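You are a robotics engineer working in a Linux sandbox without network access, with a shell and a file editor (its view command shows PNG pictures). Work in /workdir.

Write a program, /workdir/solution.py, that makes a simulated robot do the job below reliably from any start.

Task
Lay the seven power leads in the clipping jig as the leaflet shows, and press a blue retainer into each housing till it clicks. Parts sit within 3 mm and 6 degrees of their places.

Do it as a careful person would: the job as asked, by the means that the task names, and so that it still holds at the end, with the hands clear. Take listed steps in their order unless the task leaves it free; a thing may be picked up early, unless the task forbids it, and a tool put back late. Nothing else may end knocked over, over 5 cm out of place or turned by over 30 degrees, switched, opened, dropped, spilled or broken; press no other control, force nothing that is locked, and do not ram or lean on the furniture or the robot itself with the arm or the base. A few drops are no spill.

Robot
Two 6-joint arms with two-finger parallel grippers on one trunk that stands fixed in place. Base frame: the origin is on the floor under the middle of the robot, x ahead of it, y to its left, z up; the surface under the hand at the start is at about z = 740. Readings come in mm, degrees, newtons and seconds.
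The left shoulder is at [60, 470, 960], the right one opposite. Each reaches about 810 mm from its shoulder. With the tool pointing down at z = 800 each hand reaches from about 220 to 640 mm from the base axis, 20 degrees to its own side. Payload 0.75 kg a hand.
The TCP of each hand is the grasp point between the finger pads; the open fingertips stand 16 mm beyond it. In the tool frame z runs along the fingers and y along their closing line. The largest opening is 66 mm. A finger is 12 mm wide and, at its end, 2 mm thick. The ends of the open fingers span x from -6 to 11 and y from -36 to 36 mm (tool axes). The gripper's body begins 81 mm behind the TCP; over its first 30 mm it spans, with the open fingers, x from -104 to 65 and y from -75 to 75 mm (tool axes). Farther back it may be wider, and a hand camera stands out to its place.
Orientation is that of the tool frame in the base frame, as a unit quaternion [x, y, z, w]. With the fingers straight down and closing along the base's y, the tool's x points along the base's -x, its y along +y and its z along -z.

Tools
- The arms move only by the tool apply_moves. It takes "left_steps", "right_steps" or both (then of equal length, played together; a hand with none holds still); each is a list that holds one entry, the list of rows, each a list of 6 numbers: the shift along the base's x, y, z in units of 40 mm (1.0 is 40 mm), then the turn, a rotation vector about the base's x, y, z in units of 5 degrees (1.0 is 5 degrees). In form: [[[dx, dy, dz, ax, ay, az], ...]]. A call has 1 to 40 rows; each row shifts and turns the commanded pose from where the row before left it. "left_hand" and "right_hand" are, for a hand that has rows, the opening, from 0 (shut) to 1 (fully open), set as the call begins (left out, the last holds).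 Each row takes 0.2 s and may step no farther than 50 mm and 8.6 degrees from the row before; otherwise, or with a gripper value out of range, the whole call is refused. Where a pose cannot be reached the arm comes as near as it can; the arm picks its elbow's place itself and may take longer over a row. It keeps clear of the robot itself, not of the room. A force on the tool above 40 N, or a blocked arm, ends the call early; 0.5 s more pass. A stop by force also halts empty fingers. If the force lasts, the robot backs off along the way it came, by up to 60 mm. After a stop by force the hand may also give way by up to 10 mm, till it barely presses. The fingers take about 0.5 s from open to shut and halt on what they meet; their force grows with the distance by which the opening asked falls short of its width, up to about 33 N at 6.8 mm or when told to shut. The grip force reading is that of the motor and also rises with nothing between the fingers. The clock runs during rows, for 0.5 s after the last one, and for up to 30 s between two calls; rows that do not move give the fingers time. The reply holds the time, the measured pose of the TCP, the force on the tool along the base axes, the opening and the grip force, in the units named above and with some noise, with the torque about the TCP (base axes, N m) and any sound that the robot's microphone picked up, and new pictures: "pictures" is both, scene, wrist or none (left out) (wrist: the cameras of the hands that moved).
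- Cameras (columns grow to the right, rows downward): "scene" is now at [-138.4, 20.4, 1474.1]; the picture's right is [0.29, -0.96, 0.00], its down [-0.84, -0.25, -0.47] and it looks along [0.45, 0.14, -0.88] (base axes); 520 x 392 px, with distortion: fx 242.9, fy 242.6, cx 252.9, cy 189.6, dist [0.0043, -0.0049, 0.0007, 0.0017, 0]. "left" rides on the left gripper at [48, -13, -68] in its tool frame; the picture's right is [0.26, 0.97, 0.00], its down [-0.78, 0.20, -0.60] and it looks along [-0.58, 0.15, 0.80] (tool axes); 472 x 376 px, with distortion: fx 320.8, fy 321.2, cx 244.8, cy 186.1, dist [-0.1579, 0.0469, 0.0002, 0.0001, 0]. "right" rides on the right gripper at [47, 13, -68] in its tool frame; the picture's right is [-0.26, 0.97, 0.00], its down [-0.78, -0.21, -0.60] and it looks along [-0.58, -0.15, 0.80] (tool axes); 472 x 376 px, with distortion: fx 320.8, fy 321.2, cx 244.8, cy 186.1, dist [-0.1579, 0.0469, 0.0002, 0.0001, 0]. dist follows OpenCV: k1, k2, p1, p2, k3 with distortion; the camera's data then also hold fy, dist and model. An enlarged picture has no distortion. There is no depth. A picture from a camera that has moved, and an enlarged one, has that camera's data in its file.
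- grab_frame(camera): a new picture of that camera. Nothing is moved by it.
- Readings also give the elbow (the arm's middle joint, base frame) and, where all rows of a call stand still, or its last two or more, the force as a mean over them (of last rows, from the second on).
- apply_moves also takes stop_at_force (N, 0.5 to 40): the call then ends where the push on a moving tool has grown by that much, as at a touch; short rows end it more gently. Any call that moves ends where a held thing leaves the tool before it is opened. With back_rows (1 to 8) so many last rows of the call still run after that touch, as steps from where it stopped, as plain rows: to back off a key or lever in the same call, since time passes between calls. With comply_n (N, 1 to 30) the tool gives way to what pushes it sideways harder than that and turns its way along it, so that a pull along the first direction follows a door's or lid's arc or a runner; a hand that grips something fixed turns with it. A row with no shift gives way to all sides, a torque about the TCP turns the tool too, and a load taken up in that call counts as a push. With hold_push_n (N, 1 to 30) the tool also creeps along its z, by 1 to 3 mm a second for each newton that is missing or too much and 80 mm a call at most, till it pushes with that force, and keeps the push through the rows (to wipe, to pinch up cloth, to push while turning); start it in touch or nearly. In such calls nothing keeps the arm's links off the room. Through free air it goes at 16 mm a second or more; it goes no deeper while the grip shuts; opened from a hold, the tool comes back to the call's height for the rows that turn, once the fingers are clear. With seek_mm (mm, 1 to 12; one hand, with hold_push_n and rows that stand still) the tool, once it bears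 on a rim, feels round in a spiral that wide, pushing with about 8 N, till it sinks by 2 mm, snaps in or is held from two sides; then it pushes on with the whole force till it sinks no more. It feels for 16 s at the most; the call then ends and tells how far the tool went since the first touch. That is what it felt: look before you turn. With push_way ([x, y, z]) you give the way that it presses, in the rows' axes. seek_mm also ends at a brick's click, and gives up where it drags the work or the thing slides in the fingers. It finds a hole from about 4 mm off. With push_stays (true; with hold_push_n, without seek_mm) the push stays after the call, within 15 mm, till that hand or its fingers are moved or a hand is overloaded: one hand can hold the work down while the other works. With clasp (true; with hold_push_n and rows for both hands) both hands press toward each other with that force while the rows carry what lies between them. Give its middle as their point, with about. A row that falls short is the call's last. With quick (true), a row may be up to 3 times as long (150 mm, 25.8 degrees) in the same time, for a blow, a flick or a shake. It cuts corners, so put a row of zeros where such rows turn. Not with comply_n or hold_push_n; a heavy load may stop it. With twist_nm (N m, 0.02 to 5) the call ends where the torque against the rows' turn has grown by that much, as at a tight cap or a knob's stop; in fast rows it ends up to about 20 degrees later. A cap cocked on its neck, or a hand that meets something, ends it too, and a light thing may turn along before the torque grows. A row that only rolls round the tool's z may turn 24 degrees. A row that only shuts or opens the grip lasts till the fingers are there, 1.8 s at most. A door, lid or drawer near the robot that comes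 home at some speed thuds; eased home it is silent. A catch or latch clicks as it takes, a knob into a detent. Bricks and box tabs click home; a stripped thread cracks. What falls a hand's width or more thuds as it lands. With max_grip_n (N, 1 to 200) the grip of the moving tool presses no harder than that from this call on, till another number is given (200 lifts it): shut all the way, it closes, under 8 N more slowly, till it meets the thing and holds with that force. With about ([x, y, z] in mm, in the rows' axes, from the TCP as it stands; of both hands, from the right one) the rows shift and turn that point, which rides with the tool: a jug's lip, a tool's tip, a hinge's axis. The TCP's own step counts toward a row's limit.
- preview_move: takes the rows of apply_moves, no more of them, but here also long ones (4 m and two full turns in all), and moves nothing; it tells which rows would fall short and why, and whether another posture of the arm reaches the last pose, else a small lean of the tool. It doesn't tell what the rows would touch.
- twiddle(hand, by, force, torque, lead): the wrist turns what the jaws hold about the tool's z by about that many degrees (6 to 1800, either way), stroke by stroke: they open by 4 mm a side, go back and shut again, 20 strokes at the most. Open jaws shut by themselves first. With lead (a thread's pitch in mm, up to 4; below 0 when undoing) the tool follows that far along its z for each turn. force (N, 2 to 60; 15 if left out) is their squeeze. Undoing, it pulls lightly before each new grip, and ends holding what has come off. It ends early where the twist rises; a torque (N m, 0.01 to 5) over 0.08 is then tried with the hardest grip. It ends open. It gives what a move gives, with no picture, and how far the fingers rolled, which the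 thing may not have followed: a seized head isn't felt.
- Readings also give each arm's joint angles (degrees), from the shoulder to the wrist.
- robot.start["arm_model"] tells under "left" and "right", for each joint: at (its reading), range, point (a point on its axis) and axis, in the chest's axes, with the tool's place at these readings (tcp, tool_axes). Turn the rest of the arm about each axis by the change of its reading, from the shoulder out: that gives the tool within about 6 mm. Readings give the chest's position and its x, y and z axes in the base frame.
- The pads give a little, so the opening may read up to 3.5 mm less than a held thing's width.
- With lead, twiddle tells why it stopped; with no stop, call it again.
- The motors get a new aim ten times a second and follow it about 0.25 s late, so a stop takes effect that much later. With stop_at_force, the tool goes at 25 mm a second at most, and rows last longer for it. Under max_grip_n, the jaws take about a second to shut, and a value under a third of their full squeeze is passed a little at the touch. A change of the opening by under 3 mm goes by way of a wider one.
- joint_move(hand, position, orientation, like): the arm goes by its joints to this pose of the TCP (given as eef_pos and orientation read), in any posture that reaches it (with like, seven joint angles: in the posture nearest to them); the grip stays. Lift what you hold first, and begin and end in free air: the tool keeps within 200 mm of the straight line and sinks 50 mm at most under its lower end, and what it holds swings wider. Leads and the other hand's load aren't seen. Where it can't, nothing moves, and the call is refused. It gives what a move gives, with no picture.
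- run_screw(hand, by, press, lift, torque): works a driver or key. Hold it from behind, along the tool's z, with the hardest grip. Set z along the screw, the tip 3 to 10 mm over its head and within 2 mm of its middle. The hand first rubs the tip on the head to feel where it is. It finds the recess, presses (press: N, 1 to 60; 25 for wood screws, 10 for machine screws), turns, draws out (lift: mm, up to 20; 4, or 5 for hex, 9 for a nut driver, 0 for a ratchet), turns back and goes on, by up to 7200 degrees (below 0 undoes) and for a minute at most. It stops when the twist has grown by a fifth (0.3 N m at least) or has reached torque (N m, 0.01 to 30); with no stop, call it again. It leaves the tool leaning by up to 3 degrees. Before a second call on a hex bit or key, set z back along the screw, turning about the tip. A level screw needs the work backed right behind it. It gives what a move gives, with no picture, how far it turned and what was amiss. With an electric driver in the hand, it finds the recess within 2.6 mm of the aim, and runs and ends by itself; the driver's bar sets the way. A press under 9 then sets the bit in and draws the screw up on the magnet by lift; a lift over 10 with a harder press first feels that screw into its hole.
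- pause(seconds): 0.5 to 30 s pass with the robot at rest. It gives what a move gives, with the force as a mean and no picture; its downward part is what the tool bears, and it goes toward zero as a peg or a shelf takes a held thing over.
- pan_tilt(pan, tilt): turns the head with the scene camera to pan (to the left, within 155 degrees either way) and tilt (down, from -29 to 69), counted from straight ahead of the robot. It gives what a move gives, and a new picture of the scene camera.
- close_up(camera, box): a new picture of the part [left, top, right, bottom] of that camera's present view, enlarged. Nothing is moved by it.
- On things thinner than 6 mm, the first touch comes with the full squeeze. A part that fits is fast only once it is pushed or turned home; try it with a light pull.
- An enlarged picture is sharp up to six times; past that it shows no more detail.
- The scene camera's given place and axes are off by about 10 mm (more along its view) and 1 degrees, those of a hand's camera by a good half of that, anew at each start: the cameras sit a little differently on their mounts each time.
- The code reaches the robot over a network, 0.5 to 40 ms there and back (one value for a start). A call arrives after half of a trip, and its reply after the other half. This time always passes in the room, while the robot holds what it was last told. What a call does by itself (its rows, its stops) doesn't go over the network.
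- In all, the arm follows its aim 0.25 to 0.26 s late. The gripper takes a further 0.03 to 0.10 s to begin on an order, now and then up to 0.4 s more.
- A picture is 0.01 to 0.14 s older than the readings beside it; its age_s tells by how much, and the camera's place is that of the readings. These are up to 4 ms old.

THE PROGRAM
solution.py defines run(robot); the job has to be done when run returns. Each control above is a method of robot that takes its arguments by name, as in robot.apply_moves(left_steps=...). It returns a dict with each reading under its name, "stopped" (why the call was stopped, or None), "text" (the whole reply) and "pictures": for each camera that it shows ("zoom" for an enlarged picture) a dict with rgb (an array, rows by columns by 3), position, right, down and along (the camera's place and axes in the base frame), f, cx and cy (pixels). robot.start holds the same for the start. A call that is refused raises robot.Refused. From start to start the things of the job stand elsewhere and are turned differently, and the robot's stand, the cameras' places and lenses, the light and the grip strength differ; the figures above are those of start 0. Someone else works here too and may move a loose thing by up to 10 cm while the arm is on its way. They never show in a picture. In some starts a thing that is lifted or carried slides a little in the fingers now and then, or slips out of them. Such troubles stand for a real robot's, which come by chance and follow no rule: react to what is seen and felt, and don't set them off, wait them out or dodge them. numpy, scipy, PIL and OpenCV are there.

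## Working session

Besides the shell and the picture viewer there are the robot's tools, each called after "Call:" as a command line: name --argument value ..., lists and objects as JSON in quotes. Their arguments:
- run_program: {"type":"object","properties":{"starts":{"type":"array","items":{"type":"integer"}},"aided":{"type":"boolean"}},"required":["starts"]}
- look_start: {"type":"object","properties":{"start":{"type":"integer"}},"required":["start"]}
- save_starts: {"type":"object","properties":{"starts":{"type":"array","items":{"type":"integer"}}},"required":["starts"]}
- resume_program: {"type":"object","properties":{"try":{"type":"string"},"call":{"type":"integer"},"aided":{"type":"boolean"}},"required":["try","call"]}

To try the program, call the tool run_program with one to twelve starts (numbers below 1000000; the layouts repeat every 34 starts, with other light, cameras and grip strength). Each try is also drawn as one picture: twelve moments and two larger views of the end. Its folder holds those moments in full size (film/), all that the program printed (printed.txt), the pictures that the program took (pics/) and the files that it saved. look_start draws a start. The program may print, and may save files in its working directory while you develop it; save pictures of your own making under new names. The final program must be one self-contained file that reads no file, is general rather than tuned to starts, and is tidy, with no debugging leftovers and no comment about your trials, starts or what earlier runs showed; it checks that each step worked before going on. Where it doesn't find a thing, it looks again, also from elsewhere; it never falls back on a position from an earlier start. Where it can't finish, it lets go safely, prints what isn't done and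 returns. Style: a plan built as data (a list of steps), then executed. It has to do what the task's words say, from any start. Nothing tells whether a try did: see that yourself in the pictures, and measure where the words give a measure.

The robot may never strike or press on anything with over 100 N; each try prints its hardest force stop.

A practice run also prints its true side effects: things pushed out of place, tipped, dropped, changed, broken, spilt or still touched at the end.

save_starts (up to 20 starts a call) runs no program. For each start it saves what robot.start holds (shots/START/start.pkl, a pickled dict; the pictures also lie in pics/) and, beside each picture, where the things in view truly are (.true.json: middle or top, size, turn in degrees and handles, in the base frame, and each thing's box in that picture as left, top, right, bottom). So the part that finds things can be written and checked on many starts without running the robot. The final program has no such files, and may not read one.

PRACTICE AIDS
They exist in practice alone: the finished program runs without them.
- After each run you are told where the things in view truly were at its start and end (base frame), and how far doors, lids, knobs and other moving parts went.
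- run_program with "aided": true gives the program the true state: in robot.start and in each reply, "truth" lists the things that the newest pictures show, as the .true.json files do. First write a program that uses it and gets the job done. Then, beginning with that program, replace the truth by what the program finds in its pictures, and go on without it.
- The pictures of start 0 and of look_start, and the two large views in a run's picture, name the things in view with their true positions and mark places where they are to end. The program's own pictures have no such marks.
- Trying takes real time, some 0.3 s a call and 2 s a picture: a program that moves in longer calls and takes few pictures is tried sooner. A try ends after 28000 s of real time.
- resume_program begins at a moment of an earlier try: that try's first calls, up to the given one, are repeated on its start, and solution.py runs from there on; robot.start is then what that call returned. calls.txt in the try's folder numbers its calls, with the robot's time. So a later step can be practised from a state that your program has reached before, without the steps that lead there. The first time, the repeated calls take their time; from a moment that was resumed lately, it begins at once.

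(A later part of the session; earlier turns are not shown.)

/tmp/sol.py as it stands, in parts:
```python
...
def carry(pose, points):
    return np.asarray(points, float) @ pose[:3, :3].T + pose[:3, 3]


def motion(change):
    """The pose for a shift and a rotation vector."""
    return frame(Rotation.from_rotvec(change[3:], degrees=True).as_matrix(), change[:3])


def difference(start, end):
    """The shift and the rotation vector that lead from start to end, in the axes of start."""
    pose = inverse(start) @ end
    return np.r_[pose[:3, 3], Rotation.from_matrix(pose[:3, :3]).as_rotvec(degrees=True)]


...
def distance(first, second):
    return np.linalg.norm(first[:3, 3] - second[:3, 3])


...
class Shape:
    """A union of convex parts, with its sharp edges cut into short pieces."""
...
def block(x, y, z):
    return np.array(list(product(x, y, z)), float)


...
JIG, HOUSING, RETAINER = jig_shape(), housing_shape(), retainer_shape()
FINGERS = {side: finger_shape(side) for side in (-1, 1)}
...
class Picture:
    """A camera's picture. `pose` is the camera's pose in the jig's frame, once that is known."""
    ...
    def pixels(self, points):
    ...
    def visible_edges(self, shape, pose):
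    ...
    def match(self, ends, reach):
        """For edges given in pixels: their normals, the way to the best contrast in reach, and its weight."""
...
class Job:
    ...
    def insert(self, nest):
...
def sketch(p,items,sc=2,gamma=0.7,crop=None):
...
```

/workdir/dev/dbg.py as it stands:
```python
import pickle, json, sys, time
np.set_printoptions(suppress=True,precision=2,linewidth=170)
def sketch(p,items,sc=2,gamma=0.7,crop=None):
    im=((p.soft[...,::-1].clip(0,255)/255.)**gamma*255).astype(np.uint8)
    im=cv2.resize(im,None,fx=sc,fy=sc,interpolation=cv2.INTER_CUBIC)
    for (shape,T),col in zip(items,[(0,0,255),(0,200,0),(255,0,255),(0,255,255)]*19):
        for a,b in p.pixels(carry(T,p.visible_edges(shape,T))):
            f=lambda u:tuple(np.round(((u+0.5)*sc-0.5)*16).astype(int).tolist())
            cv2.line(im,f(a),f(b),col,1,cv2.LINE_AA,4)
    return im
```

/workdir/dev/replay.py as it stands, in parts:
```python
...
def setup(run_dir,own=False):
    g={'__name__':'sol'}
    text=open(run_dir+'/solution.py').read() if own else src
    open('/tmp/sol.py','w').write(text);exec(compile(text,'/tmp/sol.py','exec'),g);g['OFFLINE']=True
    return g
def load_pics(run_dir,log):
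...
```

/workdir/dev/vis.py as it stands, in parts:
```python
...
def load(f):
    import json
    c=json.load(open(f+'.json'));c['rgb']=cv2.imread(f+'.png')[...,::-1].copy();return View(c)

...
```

```bash
cd /workdir; cat > dev/calshape2.py <<'E'
import sys,pickle,numpy as np,cv2
sys.path.insert(0,'/workdir/dev')
import replay
g=replay.setup('',False);globals().update(g)
SH={'ret':RETAINER,'hou':HOUSING,'jig':JIG,1:FINGERS[1],-1:FINGERS[-1]}
def views(runs,name,callers,least=0.85):
    out=[]
    for run in runs:
        start,log=pickle.load(open(f'runs/{run}/log.pkl','rb'));replay.load_pics(f'runs/{run}',log)
        log=[l for l in log if not isinstance(l[2],str)]
        last={}
        for n,call,nm,cam,pose,prior,grain,screens,caller,sup in pickle.load(open(f'runs/{run}/fits.pkl','rb')):
            if nm==name and grain>1 and caller in callers and sup>least:
                p=Picture(log[call-1][2]['pictures']['zoom']);p.pose=cam;p.grain=grain;p.screens=[(SH[k],T) for k,T in screens]
                last[call]=(run,n,p,pose,caller)
        out+=last.values()
    return out
def ret_parts(p):
    pr=[np.vstack([block((0,p['P']-p['cx']),(a,b),(p['p0'],p['p1'])),block((p['P'],),(a+p['cy'],b-p['cy']),(p['p0']+p['cz'],p['p1']-p['cz']))]) for a,b in((-p['o'],-p['i']),(-p['m'],p['m']),(p['i'],p['o']))]
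    return [block((-p['L'],0),(-p['W'],p['W']),(0,p['H']))]+pr
def hou_parts(p):
    return [block((0,p['a']),(-p['W'],p['W']),(0,p['m0'])),block((0,p['a']),(-p['W'],p['W']),(p['m1'],p['H'])),
      block((0,p['a']),(-p['W'],-p['mw']),(p['m0'],p['m1'])),block((0,p['a']),(p['mw'],p['W']),(p['m0'],p['m1'])),
      block((p['a'],p['L']),(-p['N'],p['N']),(0,p['H'])),block((p['l0'],p['l1']),(-p['lw'],p['lw']),(p['H'],p['lh'])),block((p['l1'],p['l2']),(-p['aw'],p['aw']),(p['H'],p['ah']))]
def calibrate(parts,p,keys,V,old,piece):
    p=dict(p);T=[v[3] for v in V]
    for reach in (10,8,6,4,4,3):
        S=Shape(parts(p),piece);C=np.vstack(parts(p));mid=S.edges.mean(1)
        # each edge piece lies between two corners
        own=[]
        for e in S.edges:
            d=(e[1]-e[0])/np.linalg.norm(e[1]-e[0]);t=(C-e.mean(0))@d;on=np.linalg.norm(C-e.mean(0)-t[:,None]*d,axis=1)<1e-4
            i=np.where(on&(t<0),t,-1e9).argmax();j=np.where(on&(t>0),t,1e9).argmin();own.append((i,j,-t[i]/(t[j]-t[i])))
        I,Jx,F=map(np.array,zip(*own))
        pts=lambda q:(lambda c:c[I]+F[:,None]*(c[Jx]-c[I]))(np.vstack(parts(q)))
        dP=[(pts({**p,k:p[k]+.01})-mid)/.01 for k in keys];D=[]
        for n,(v,P) in enumerate(zip(V,T)):
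            pic=v[2];pic.screens=[(s,t) for s,t in pic.screens if s is not old or distance(t,P)>12]
            E=pic.visible_edges(S,P);k=[np.abs(mid-m).sum(1).argmin() for m in E.mean(1)]
            nrm,d,w=pic.match(pic.pixels(carry(P,E)),reach);u0=pic.pixels(carry(P,mid[k]))
            J=np.zeros((len(k),len(keys)+6*len(V)))
            for a,e in enumerate(np.eye(6)): J[:,len(keys)+6*n+a]=((pic.pixels(carry(P@motion(e*.01),mid[k]))-u0)*nrm).sum(1)/.01
            for a,e in enumerate(dP): J[:,a]=((pic.pixels(carry(P,mid[k]+e[k]*.01))-u0)*nrm).sum(1)/.01
            D.append((J,d,w))
        J,d,w=[np.concatenate(z) for z in zip(*D)];x=np.zeros(J.shape[1])
        for c in(1,.7,.5,.4,.3,.3):
            ww=w/(1+((d-J@x)/max(.8,c*reach))**2)**2
            x=np.linalg.solve(J.T@(J*ww[:,None])+np.diag([5]*len(keys)+[0.05]*(6*len(V))),J.T@(ww*d))
        for a,k in enumerate(keys): p[k]+=x[a]
        T=[P@motion(x[len(keys)+6*i:][:6]) for i,P in enumerate(T)]
    print({k:round(float(v),2) for k,v in p.items()},'med',np.median(np.abs(d-J@x)[w>0]))
    return p,T
if __name__=='__main__':
    runs=['019_start5','019_start0','019_start13']
    V=views(runs,'ret',('measure','check_grip'))
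    p=dict(L=9,W=10,H=8,P=12,cx=1.3,cy=1,cz=1,p0=.05,p1=7.95,o=8,i=4.6,m=1.55)
    p,T=calibrate(ret_parts,p,[k for k in p if k!='W'],V,RETAINER,1.5)
    for v,P in zip(V,T):
        if v[4]=='measure':
            W=v[2].pose@P;z=4 if W[2,3]>-4 else -6;print(v[0],v[1],difference(np.eye(4),W),'scale %.3f'%((v[2].pose[2,3]-z)/(v[2].pose[2,3]-W[2,3])))
    S=Shape(ret_parts(p),1.5)
    cv2.imwrite('/tmp/a.png',np.hstack([sketch(V[i][2],[(S,T[i])],2)[100:650,150:800] for i in(1,len(V)//2+5)]))
    V=views(runs,'hou',('measure','check_grip','examine'),0.7)
    p=dict(a=14,W=11,m0=5.7,m1=14.9,H=16.6,mw=8.5,L=36,N=10,l0=6.5,l1=11.6,lw=4.75,lh=20.3,l2=31.7,aw=3.3,ah=18.7)
    p,T=calibrate(hou_parts,p,[k for k in p if k!='W'],V,HOUSING,2)
    for v,P in zip(V,T):
        if v[4]!='check_grip':
            W=v[2].pose@P;z=0 if W[2,3]>-3 else -6;print(v[0],v[1],difference(np.eye(4),W),'scale %.3f'%((v[2].pose[2,3]-z)/(v[2].pose[2,3]-W[2,3])))
E
python3 dev/calshape2.py
```

```text
(no output)
```

View /tmp/a.png

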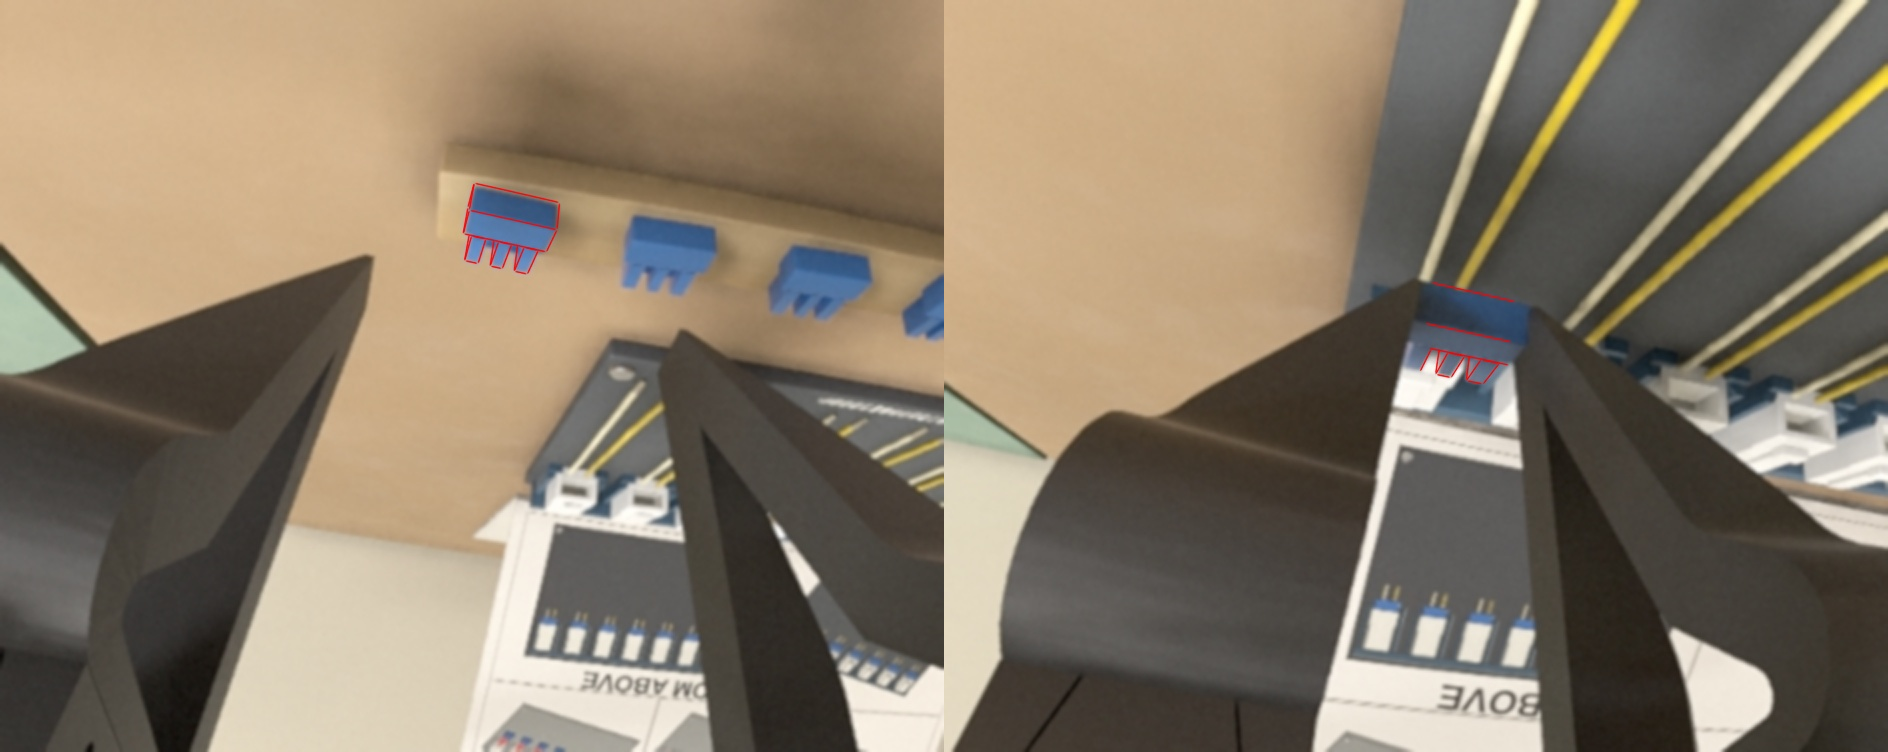

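```bash
cd /workdir; sed -i "s/^g=replay.setup('',False);globals().update(g)/g=replay.setup('',False);globals().update({k:v for k,v in g.items() if k!='__name__'})/" dev/calshape2.py; rm /tmp/a.png; python3 dev/calshape2.py
```

```text
{'L': 8.45, 'W': 10.0, 'H': 7.89, 'P': 12.66, 'cx': 1.73, 'cy': 1.11, 'cz': 2.16, 'p0': -0.13, 'p1': 8.18, 'o': 8.02, 'i': 4.46, 'm': 1.48} med 0.2809602470248034
019_start5 40 [-246.42   52.14    2.19    0.29    1.74    5.91] scale 0.981
019_start5 42 [-247.04   51.67    2.66    0.08    1.8     5.75] scale 0.980
019_start5 59 [-242.76  -66.95    1.48    0.68    1.85    2.62] scale 0.974
019_start5 61 [-243.22  -67.04    1.82    0.09    1.93    2.33] scale 0.968
019_start0 39 [-199.99   66.02    0.37    0.78    0.4    -7.19] scale 0.962
019_start0 41 [-200.88   65.58    0.72    0.36    1.67   -7.49] scale 0.949
019_start0 58 [-223.81  -51.45   -0.16    0.52   -4.66  -11.08] scale 0.956
019_start0 60 [-224.69  -51.11    0.23    0.51    1.65  -10.73] scale 0.944
019_start13 39 [-273.31  151.58    0.8     0.78   -1.99   11.03] scale 0.977
019_start13 43 [-268.78  113.09    0.36    0.75   -1.97    6.55] scale 0.974
019_start13 46 [-278.27  147.85    0.97    0.76   -0.14   10.73] scale 0.977
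019_start13 48 [-277.96  148.12    1.62    0.74   -1.14   10.84] scale 0.976
019_start13 56 [-275.34  115.54    0.75    1.93   -1.62    8.63] scale 0.977
019_start13 59 [-219.67  190.42   -8.01    0.5    -2.59   -7.97] scale 0.984
019_start13 61 [-220.23  190.03   -7.61    0.19    1.58   -7.76] scale 0.981
019_start13 74 [-246.14  -84.23   -1.06    0.54    0.48    2.86] scale 0.963
019_start13 76 [-245.96  -84.58   -1.03    0.28    0.18    2.98] scale 0.950
{'a': 13.17, 'W': 11.0, 'm0': 5.73, 'm1': 14.87, 'H': 16.76, 'mw': 8.48, 'L': 35.59, 'N': 10.0, 'l0': 6.8, 'l1': 11.54, 'lw': 4.77, 'lh': 20.22, 'l2': 31.96, 'aw': 3.17, 'ah': 18.82} med 0.2851890053417672
019_start5 16 [-169.31  264.03   -7.74    0.35   -0.73   32.88] scale 0.985
019_start5 18 [-169.68  263.72   -7.63    0.15   -0.37   32.76] scale 0.981
019_start5 23 [-36.22 120.36   0.09   0.14  -0.39  -1.73] scale 1.001
019_start5 28 [ -88.77 -177.81   -8.26    0.05   -0.67   -8.74] scale 0.979
019_start5 30 [ -88.43 -177.43   -8.82   -0.54   -0.58   -9.04] scale 0.965
019_start5 35 [-35.97  -0.21  -0.04   0.34  -0.56  -0.38] scale 1.000
019_start5 50 [-36.39 119.78   0.26   0.61  -0.35   0.05] scale 1.003
019_start5 54 [-36.53 119.84   0.33   0.92  -0.19   0.21] scale 1.004
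019_start5 69 [-37.    -0.26   0.43   1.09   0.03   1.03] scale 1.005
019_start5 73 [-37.65  -0.12   0.8    1.69   0.3    0.53] scale 1.009
019_start5 76 [-35.65 119.61  -0.08  -0.15  -0.71   0.23] scale 0.999
019_start5 79 [-35.97  -0.11   0.09  -0.09  -0.47   0.17] scale 1.001
019_start0 16 [-11.86 307.64  -7.8    0.05  -0.39 -30.67] scale 0.983
019_start0 18 [-10.92 307.89  -7.68   0.08  -0.52 -30.55] scale 0.980
019_start0 23 [-36.1  119.83   0.17   0.13  -0.55  -0.01] scale 1.002
019_start0 27 [ -66.46 -180.77   -8.18    0.72   -0.34   -4.57] scale 0.969
019_start0 29 [ -66.76 -181.54   -8.17    0.82   -0.26   -4.53] scale 0.954
019_start0 34 [-35.81   0.07  -0.04   0.13  -0.08   0.31] scale 0.999
019_start0 49 [-36.2  119.68   0.01   0.36  -0.4    0.83] scale 1.000
019_start0 53 [-35.86 119.83   0.38   0.64  -0.34   0.44] scale 1.004
019_start0 68 [-36.55   0.44   0.26   0.46  -0.37  -1.08] scale 1.003
019_start0 71 [-35.97 119.68  -0.01  -0.14  -0.57   0.46] scale 1.000
019_start0 74 [-36.4    0.53   0.21  -0.09  -0.56  -1.28] scale 1.002
019_start13 16 [-119.13  277.58   -6.8    -0.08   -0.48    2.75] scale 0.993
019_start13 18 [-119.73  277.55   -7.73   -0.06   -0.22    2.71] scale 0.979
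019_start13 23 [-36.28 119.78   0.51   0.49  -0.54  -0.35] scale 1.005
019_start13 27 [-136.82 -318.92   -6.76   -0.05   -0.48  -11.6 ] scale 0.993
019_start13 29 [-136.91 -319.07   -6.84    0.03   -0.39  -11.53] scale 0.990
019_start13 34 [ -36.87 -120.19    0.1    -0.14   -0.47    0.05] scale 1.001
019_start13 69 [-36.43 119.55   0.67   0.68  -0.53   0.06] scale 1.006
019_start13 84 [ -35.74 -120.17   -0.77    0.14   -2.96   -0.35] scale 0.994
019_start13 87 [-36.79 119.64  -0.37   0.12  -3.33   0.03] scale 0.997
019_start13 90 [ -35.93 -120.14    0.14    0.09   -0.27   -0.42] scale 1.001
```

```bash
cd /workdir; cat > /tmp/j.py <<'E'
import sys;sys.path.insert(0,'/workdir/dev')
from calshape2 import *
start,log=pickle.load(open('runs/019_start5/log.pkl','rb'));replay.load_pics('runs/019_start5',log)
F=pickle.load(open('runs/019_start5/fits.pkl','rb'))
ims=[]
for n,call,nm,cam,pose,prior,grain,screens,caller,sup in F:
    if n in(12,22):
        d=log[call-1][2]['pictures'];p=Picture(list(d.values())[0]);p.screens=[(SH[k],T) for k,T in screens];print(n,nm)
        ims.append(sketch(p,[(JIG,pose)],2,0.55))
cv2.imwrite('/tmp/b.png',np.hstack(ims))
E
python3 /tmp/j.py
```

```text
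12 jig
22 jig
```

View /tmp/b.png

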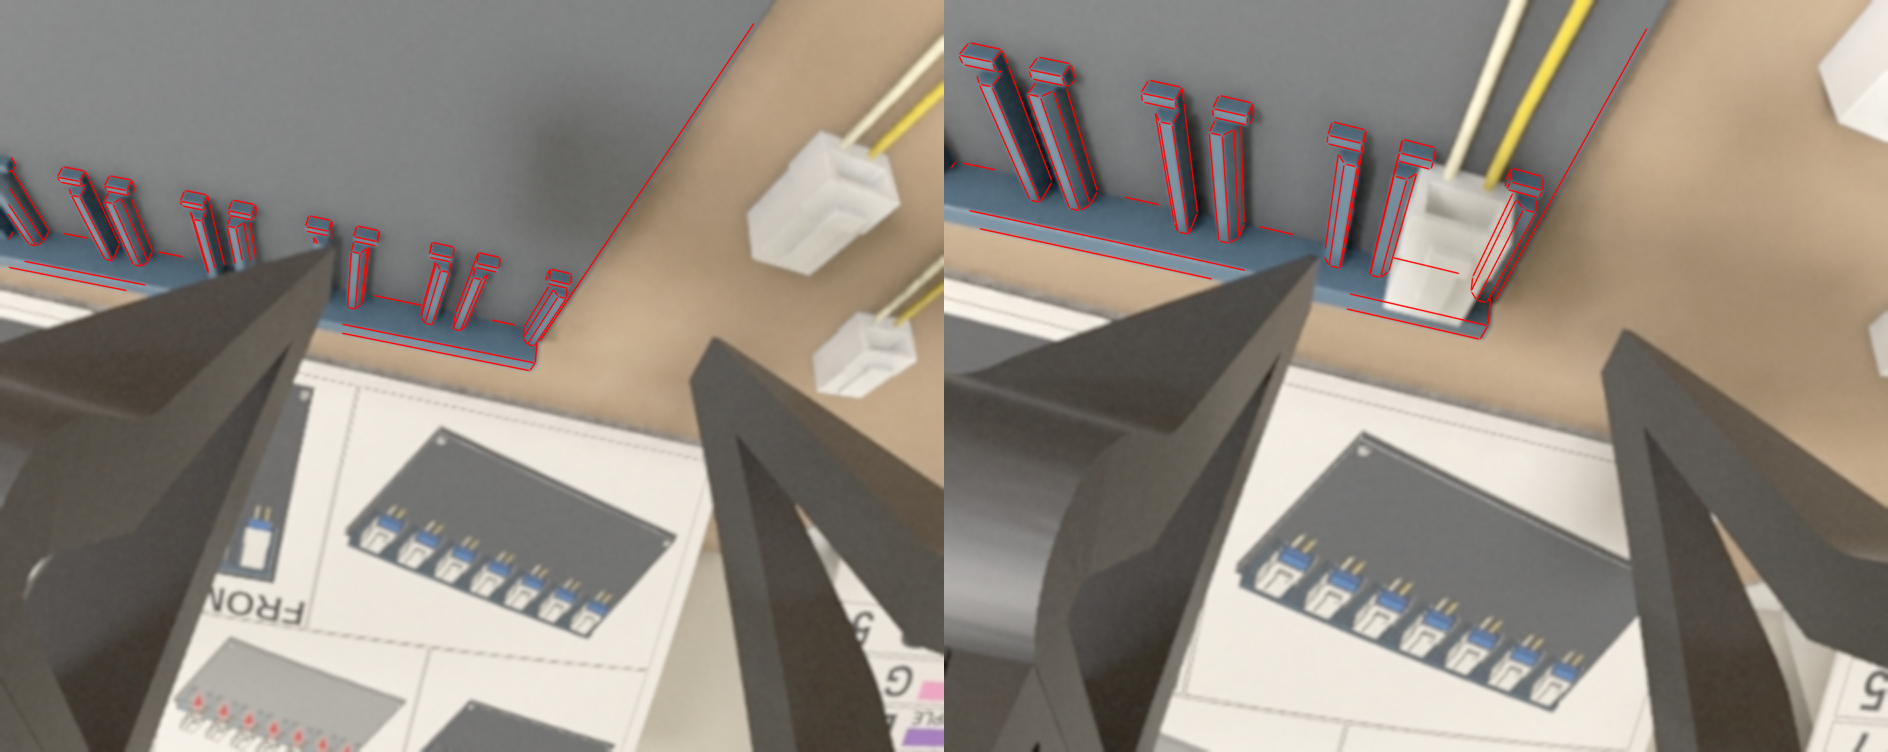

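View /tmp/a.png

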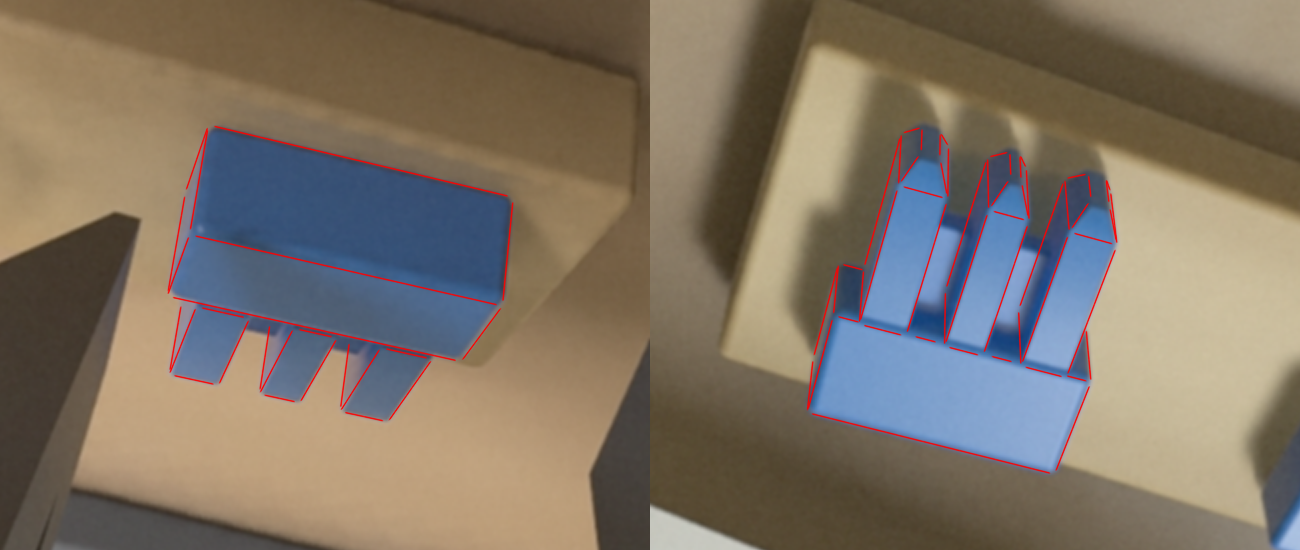

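```bash
cd /workdir/dev; ls; wc -l src/*; cat src/1_geometry.py src/2_pictures.py
```

```text
build.sh
calfing.py
calshape.py
calshape2.py
dbg.py
e1.py
e2.py
ev.sh
hooks.py
kin.py
lagfit.py
lagplot.py
lib0.py
mont.py
plot.py
replay.py
shapes.py
src
src_v1
src_v2
stiff.py
t_scene.py
top.py
vis.py
x_short.py
  187 src/1_geometry.py
  143 src/2_pictures.py
  153 src/3_finding.py
  358 src/4_arm.py
   93 src/5_ways.py
  452 src/6_job.py
 1386 total
"""Lays seven power leads in the clipping jig and presses a retainer into each housing.

Lengths are in millimetres, angles in degrees, poses are 4 x 4 matrices. Places are kept in
the jig's frame: its origin lies on the plate, at the foot of the stop bar, in the middle
nest; x points away from the robot and z up.
"""
from contextlib import suppress
from dataclasses import dataclass
from itertools import product

import cv2
import numpy as np
from scipy.optimize import linear_sum_assignment
from scipy.spatial import ConvexHull
from scipy.spatial.transform import Rotation


class Setback(Exception):
    """A step went wrong in a way that a fresh attempt may cure."""


# ---------------------------------------------------------------- rigid motions

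def frame(rotation=np.eye(3), place=(0, 0, 0)):
    pose = np.eye(4)
    pose[:3, :3], pose[:3, 3] = rotation, place
    return pose


def shift(x=0, y=0, z=0):
    return frame(place=(x, y, z))


def turn(axis, angle):
    i, j = {"x": (1, 2), "y": (2, 0), "z": (0, 1)}[axis]
    cos, sin = np.cos(np.radians(angle)), np.sin(np.radians(angle))
    pose = np.eye(4)
    pose[i, i], pose[i, j], pose[j, i], pose[j, j] = cos, -sin, sin, cos
    return pose


def inverse(pose):
    return frame(pose[:3, :3].T, -pose[:3, :3].T @ pose[:3, 3])


def carry(pose, points):
    return np.asarray(points, float) @ pose[:3, :3].T + pose[:3, 3]


def motion(change):
    """The pose for a shift and a rotation vector."""
    return frame(Rotation.from_rotvec(change[3:], degrees=True).as_matrix(), change[:3])


def difference(start, end):
    """The shift and the rotation vector that lead from start to end, in the axes of start."""
    pose = inverse(start) @ end
    return np.r_[pose[:3, 3], Rotation.from_matrix(pose[:3, :3]).as_rotvec(degrees=True)]


def heading(pose):
    return np.degrees(np.arctan2(pose[1, 0], pose[0, 0]))


def distance(first, second):
    return np.linalg.norm(first[:3, 3] - second[:3, 3])


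def slopes(function, at):
    """The Jacobian of a vector function."""
    middle = function(at)
    return np.stack([(function(at + step) - middle) / 0.01 for step in np.eye(len(at)) * 0.01], 1)


def spread(*deviations):
    """The covariance of independent errors."""
    return np.diag(np.square(np.array(deviations, float)))


# ---------------------------------------------------------------- shapes

class Shape:
    """A union of convex parts, with its sharp edges cut into short pieces."""

    def __init__(self, parts, piece=3.0):
        self.parts = [np.asarray(part, float) for part in parts]
        faces = [np.unique(ConvexHull(part).equations.round(6) + 0.0, axis=0) for part in self.parts]
        most = max(map(len, faces))
        self.faces = np.array([np.resize(planes, (most, 4)) for planes in faces])
        corners = np.vstack(self.parts)
        self.middle = (corners.min(0) + corners.max(0)) / 2
        edges = []
        for part, planes in zip(self.parts, faces):
            on = np.abs(part @ planes[:, :3].T + planes[:, 3]) < 1e-3
            for i, j in zip(*np.triu_indices(len(part), 1)):
                length = np.linalg.norm(part[i] - part[j])
                if (on[i] & on[j]).sum() >= 2 and length > 1.4:
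                    count = max(1, round(length / (piece if length < 100 else 3 * piece)))
                    edges += pieces(part[i], part[j], count, 0.4 / length, 1 - 0.4 / length)
        self.edges = self.sharp(np.array(edges))

    def sharp(self, edges):
        """Drops the edges that are doubled, buried or lie within a flat face."""
        middles, along = edges.mean(1), edges[:, 1] - edges[:, 0]
        first = np.cross(along, (0.31, 0.52, 0.79))
        first, second = (v / np.linalg.norm(v, axis=1)[:, None] for v in (first, np.cross(along, first)))
        filled = sum(self.contains(middles + 0.03 * (np.cos(a) * first + np.sin(a) * second))
                     for a in np.arange(72) * np.pi / 36)
        single = np.isin(np.arange(len(edges)), np.unique(middles.round(2), axis=0, return_index=True)[1])
        return edges[single & (np.abs(filled - 36) > 2) & (filled < 70)]

    def contains(self, points, margin=0.0):
        return (self.faces[..., :3] @ points.T + self.faces[..., 3:] < margin).all(1).any(0)

    def hides(self, points, eye, margin=-0.02):
        outside = self.faces[..., :3] @ points.T + self.faces[..., 3:] - margin
        rate = self.faces[..., :3] @ (eye - points).T
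        crossing = -outside / np.where(rate == 0, 1e-9, rate)
        enters = np.where(rate < 0, crossing, 0).max(1).clip(0)
        leaves = np.where(rate >= 0, crossing, 1).min(1).clip(None, 1)
        return (leaves > enters).any(0)


def pieces(start, end, count, first, last):
    points = start + np.linspace(first, last, count + 1)[:, None] * (end - start)
    return list(zip(points[:-1], points[1:]))


def block(x, y, z):
    return np.array(list(product(x, y, z)), float)


def jig_shape():
    parts = [block((0, 7.3), (-136.9, 136.9), (0, 14.5)), block(PLATE_X, PLATE_Y, (TABLE, 0))]
    rail = ((11.35, 0), (16, 0), (16, 7.33), (13.15, 7.33), (11.35, 4.83))
    hook = ((-37, 0), (-41, 0), (-41, 4.3), (-38.6, 4.3), (-37, 2.22))
    for nest, side in product(NESTS, (-1, 1)):
        middle = nest * NEST_PITCH
        parts.append([(x, middle + side * y, z) for x in (-37, 0) for y, z in rail])
        parts.append([(x, middle + side * y, z) for y in (8.6, 16) for x, z in hook])
    return Shape(parts)


def housing_shape():
    """The origin is the middle of the rear face's lower edge; x points to the nose."""
    return Shape([block((0, 14), (-11, 11), (0, 5.7)), block((0, 14), (-11, 11), (14.9, 16.6)),
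                  block((0, 14), (-11, -8.5), (5.7, 14.9)), block((0, 14), (8.5, 11), (5.7, 14.9)),
                  block((14, 36), (-10, 10), (0, 16.6)), block((6.5, 11.6), (-4.75, 4.75), (16.6, 20.3)),
                  block((11.6, 31.7), (-3.3, 3.3), (16.6, 18.7))])


def retainer_shape():
    """The origin lies under the middle of the body's front face; x points along the prongs."""
    prongs = [np.vstack([block((0, 10.7), (a, b), (0, 8)), block((12,), (a + 1, b - 1), (1, 7))])
              for a, b in ((-8, -4.6), (-1.55, 1.55), (4.6, 8))]
    return Shape([block((-9, 0), (-10, 10), (0.1, 7.9))] + prongs, piece=2.5)


def finger_shape(side):
    """One finger in the tool's axes, with its pad at y = 0; its edges are those of its outline."""
    corners = np.array([(4.84, 0, 16), (-4.84, 0, 16), (4.84, 1.46, 16), (-4.84, 1.46, 16), (-30.6, 7, -56),
                        (-30.6, 33, -56), (19.4, 33, -56), (30.6, 7, -56)]) * (1, side, 1) - (0, 0.26 * side, 0)
    shape = Shape([corners], piece=30)
    shape.edges = np.array(pieces(corners[0], corners[1], 4, 0.1, 0.9) + pieces(corners[1], corners[4], 9, 0.025, 0.5)
                           + pieces(corners[2], corners[6], 7, 0.025, 0.375))
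    return shape


NESTS, NEST_PITCH = range(-3, 4), 40
PLATE_X, PLATE_Y = (-169.7, 8), (-140.3, 140.3)
TABLE, REST = -6.0, 4.0             # heights of the table and of the retainers' rest
TABLE_IN_BASE = 740
JIG, HOUSING, RETAINER = jig_shape(), housing_shape(), retainer_shape()
FINGERS = {side: finger_shape(side) for side in (-1, 1)}
TIP, TIP_HALF_WIDTH = 16, 4.84      # the fingertips' place along the tool's z, and their extent along its x
FULL_OPENING = 66
SEATED = shift(z=6.3)               # a retainer that is home, in its housing's frame


def nest_pose(nest):
    return shift(-36.5, nest * NEST_PITCH)


def ground(x, y):
    on_plate = PLATE_X[0] < x < PLATE_X[1] and PLATE_Y[0] < y < PLATE_Y[1]
    return 0.0 if on_plate else TABLE


# ---------------------------------------------------------------- fitting shapes to pictures

class Picture:
    """A camera's picture. `pose` is the camera's pose in the jig's frame, once that is known."""

    def __init__(self, data):
        self.soft = cv2.GaussianBlur(data["rgb"].astype(np.float32), (0, 0), 0.7)
        self.size = np.array(self.soft.shape[1::-1])
        self.focal = np.array([data["f"], data.get("fy", data["f"])])
        self.centre = np.array([data["cx"], data["cy"]])
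        self.distortion = data.get("dist", (0, 0, 0, 0, 0))
        axes = Rotation.from_matrix(np.array([data["right"], data["down"], data["along"]]).T)
        self.pose = frame(axes.as_matrix(), data["position"])
        self.screens = []           # (shape, pose in the camera's frame) of what stands in the line of sight
        self.grain = 1              # the factor for all tolerances in pixels

    def pixels(self, points):
        depth = np.maximum(points[..., 2], 1e-3)
        x, y = points[..., 0] / depth, points[..., 1] / depth
        k1, k2, p1, p2, k3 = self.distortion
        r2 = np.minimum(x * x + y * y, 3)
        gain = 1 + r2 * (k1 + r2 * (k2 + r2 * k3))
        bent = [x * gain + 2 * p1 * x * y + p2 * (r2 + 2 * x * x), y * gain + p1 * (r2 + 2 * y * y) + 2 * p2 * x * y]
        return np.stack(bent, -1) * self.focal + self.centre

    def holds(self, pixels, margin=3):
        return ((pixels > margin) & (pixels < self.size - 1 - margin)).all(-1)

    def shows(self, points, screens):
        """Which points, given in the camera's frame, are in the picture and behind none of the screens."""
        seen = self.holds(self.pixels(points)) & (points[:, 2] > 10)
        for shape, pose in screens:
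            back = inverse(pose)
            seen[seen] = ~shape.hides(carry(back, points[seen]), back[:3, 3], 0.6)
        return seen

    def is_blue(self, point):
        red, green, blue = cv2.getRectSubPix(self.soft, (3, 3), tuple(self.pixels(point).tolist())).mean((0, 1))
        return blue > 1.25 * green and blue > 1.4 * red

    def visible_edges(self, shape, pose):
        screens = [(other, at) for other, at in self.screens if other is not shape or distance(at, pose) > 12]
        ends = self.pixels(carry(pose, shape.edges))
        edges = shape.edges[np.linalg.norm(ends[:, 1] - ends[:, 0], axis=1) > 1.5]
        for end in (0, 1):
            edges = edges[self.shows(carry(pose, edges[:, end]), screens)]
            edges = edges[~shape.hides(edges[:, end], inverse(pose)[:3, 3])]
        return edges

    def match(self, ends, reach):
        """For edges given in pixels: their normals, the way to the best contrast in reach, and its weight."""
        along = ends[:, 1] - ends[:, 0]
        normals = along[:, ::-1] * (-1, 1) / np.linalg.norm(along, axis=1)[:, None]
        offsets = np.arange(-reach - 1, reach + 1.01, 0.5)
        points = (ends[:, 0, None, None] + np.linspace(0.05, 0.95, 7)[:, None, None] * along[:, None, None]
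                  + offsets[:, None] * normals[:, None, None]).reshape(-1, len(offsets), 2).astype(np.float32)
        colours = cv2.remap(self.soft, points, None, cv2.INTER_LINEAR, borderMode=cv2.BORDER_REPLICATE)
        colours = colours.reshape(len(ends), 7, -1, 3).mean(1)
        contrast = np.linalg.norm(colours[:, 2:] - colours[:, :-2], axis=2) / (colours.mean((1, 2))[:, None] + 30)
        before, here, after, offsets = contrast[:, :-2], contrast[:, 1:-1], contrast[:, 2:], offsets[2:-2]
        weights = np.where((here >= before) & (here > after) & (here > 0.012), here / (here + 0.05), 0)
        best = np.arange(len(ends)), (weights * np.exp(-(offsets / reach) ** 2)).argmax(1)
        bend = np.minimum(before[best] - 2 * here[best] + after[best], -1e-9)
        ways = offsets[best[1]] + 0.25 * (before[best] - after[best]) / bend
        return normals, np.where(weights[best] > 0, ways, 0), weights[best]

    def direction_maps(self, blur):
        """For twelve directions, how much edge of that direction lies near each pixel."""
        image = cv2.GaussianBlur(self.soft, (0, 0), 0.6 + blur / 8)
        gx, gy = cv2.Sobel(image, cv2.CV_32F, 1, 0) / 8, cv2.Sobel(image, cv2.CV_32F, 0, 1) / 8
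        xx, xy, yy = (gx * gx).sum(2), (gx * gy).sum(2), (gy * gy).sum(2)
        contrast = np.sqrt(xx + yy) / (cv2.GaussianBlur(image.mean(2), (0, 0), 6) + 30)
        strength, direction = contrast / (contrast + 0.03), 0.5 * np.arctan2(2 * xy, xx - yy)
        maps = [strength * np.square(np.square(np.square(np.cos(direction - k * np.pi / 12)))) for k in range(12)]
        return np.array([cv2.GaussianBlur(cv2.dilate(m, disc(blur)), (0, 0), blur / 2) for m in maps])


def disc(diameter):
    return cv2.getStructuringElement(cv2.MORPH_ELLIPSE, (diameter | 1, diameter | 1))


def search(picture, shape, prior, doubt, blurs):
    """The pose near the prior, in the camera's frame, at which the shape's edges best meet the picture's."""
    edges = picture.visible_edges(shape, prior)
    if len(edges) < 6:
        return prior
    edges = edges[np.linspace(0, len(edges) - 1, min(len(edges), 160)).astype(int)]
    along = np.diff(picture.pixels(carry(prior, edges)), axis=1)[:, 0]
    directions = np.rint(np.arctan2(along[:, 0], -along[:, 1]) * 12 / np.pi).astype(int) % 12
    random, count = np.random.default_rng(0), 2500
    scale = np.linalg.cholesky(doubt).T
    swarm = np.vstack([np.zeros(6), random.normal(size=(2 * count, 6))])
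    for blur in blurs:
        maps = picture.direction_maps(round(blur * picture.grain))
        blank = maps.mean()
        for _ in range(3):
            changes = swarm @ scale
            rotations = prior[:3, :3] @ Rotation.from_rotvec(changes[:, 3:], degrees=True).as_matrix()
            points = edges.mean(1) @ rotations.transpose(0, 2, 1) + carry(prior, changes[:, :3])[:, None]
            pixels = np.rint(picture.pixels(points.astype(np.float32))).astype(int)
            inside = picture.holds(pixels, 0)
            pixels *= inside[..., None]
            scores = np.where(inside, maps[directions, pixels[..., 1], pixels[..., 0]], blank).mean(1)
            elite = swarm[np.argsort(0.002 * np.square(swarm).sum(1) - scores)[:count // 50]]
            a, b, c = elite[random.integers(len(elite), size=(3, count))]
            swarm = np.vstack([elite, a + random.uniform(0, 0.8, (count, 1)) * (b - c)
                               + random.normal(size=(count, 6)) * 0.01 * blur])
    return prior @ motion(swarm[0] @ scale)


@dataclass
class Fit:
    pose: np.ndarray        # in the camera's frame
    change: np.ndarray      # from the prior to that pose
    doubt: np.ndarray       # its covariance
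    support: float          # the share of the visible edges that the picture bears out
    edges: int

    def holds(self, least):
        return self.support >= least and self.edges >= 15


def fit(picture, shape, prior, doubt, blurs=(), reaches=(5, 3, 2, 2)):
    """Fits a shape to the picture's edges; prior and doubt tell where it is expected in the camera's frame."""
    pose = search(picture, shape, prior, doubt, blurs) if blurs else prior
    certainty = np.linalg.inv(doubt)
    for reach in np.rint(np.array(reaches) * picture.grain):
        edges = picture.visible_edges(shape, pose)
        if len(edges) < 6:
            return Fit(prior, np.zeros(6), doubt, 0.0, 0)
        normals, ways, weights = picture.match(picture.pixels(carry(pose, edges)), reach)
        jacobian = slopes(lambda c: (picture.pixels(carry(pose @ motion(c), edges.mean(1))) * normals).sum(1),
                          np.zeros(6))
        pull, step = certainty @ difference(prior, pose), np.zeros(6)
        for share in (0.8, 0.55, 0.4, 0.3, 0.28, 0.28):
            trust = weights / (1 + np.square((ways - jacobian @ step) / max(0.6, share * reach))) ** 2
            covariance = np.linalg.inv(jacobian.T @ (jacobian * trust[:, None]) + certainty)
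            step = covariance @ (jacobian.T @ (trust * ways) - pull)
        pose = pose @ motion(step)
    support = np.mean((weights > 0) & (np.abs(ways - jacobian @ step) < 1.2 * picture.grain))
    return Fit(pose, difference(prior, pose), covariance, support, len(edges))
```

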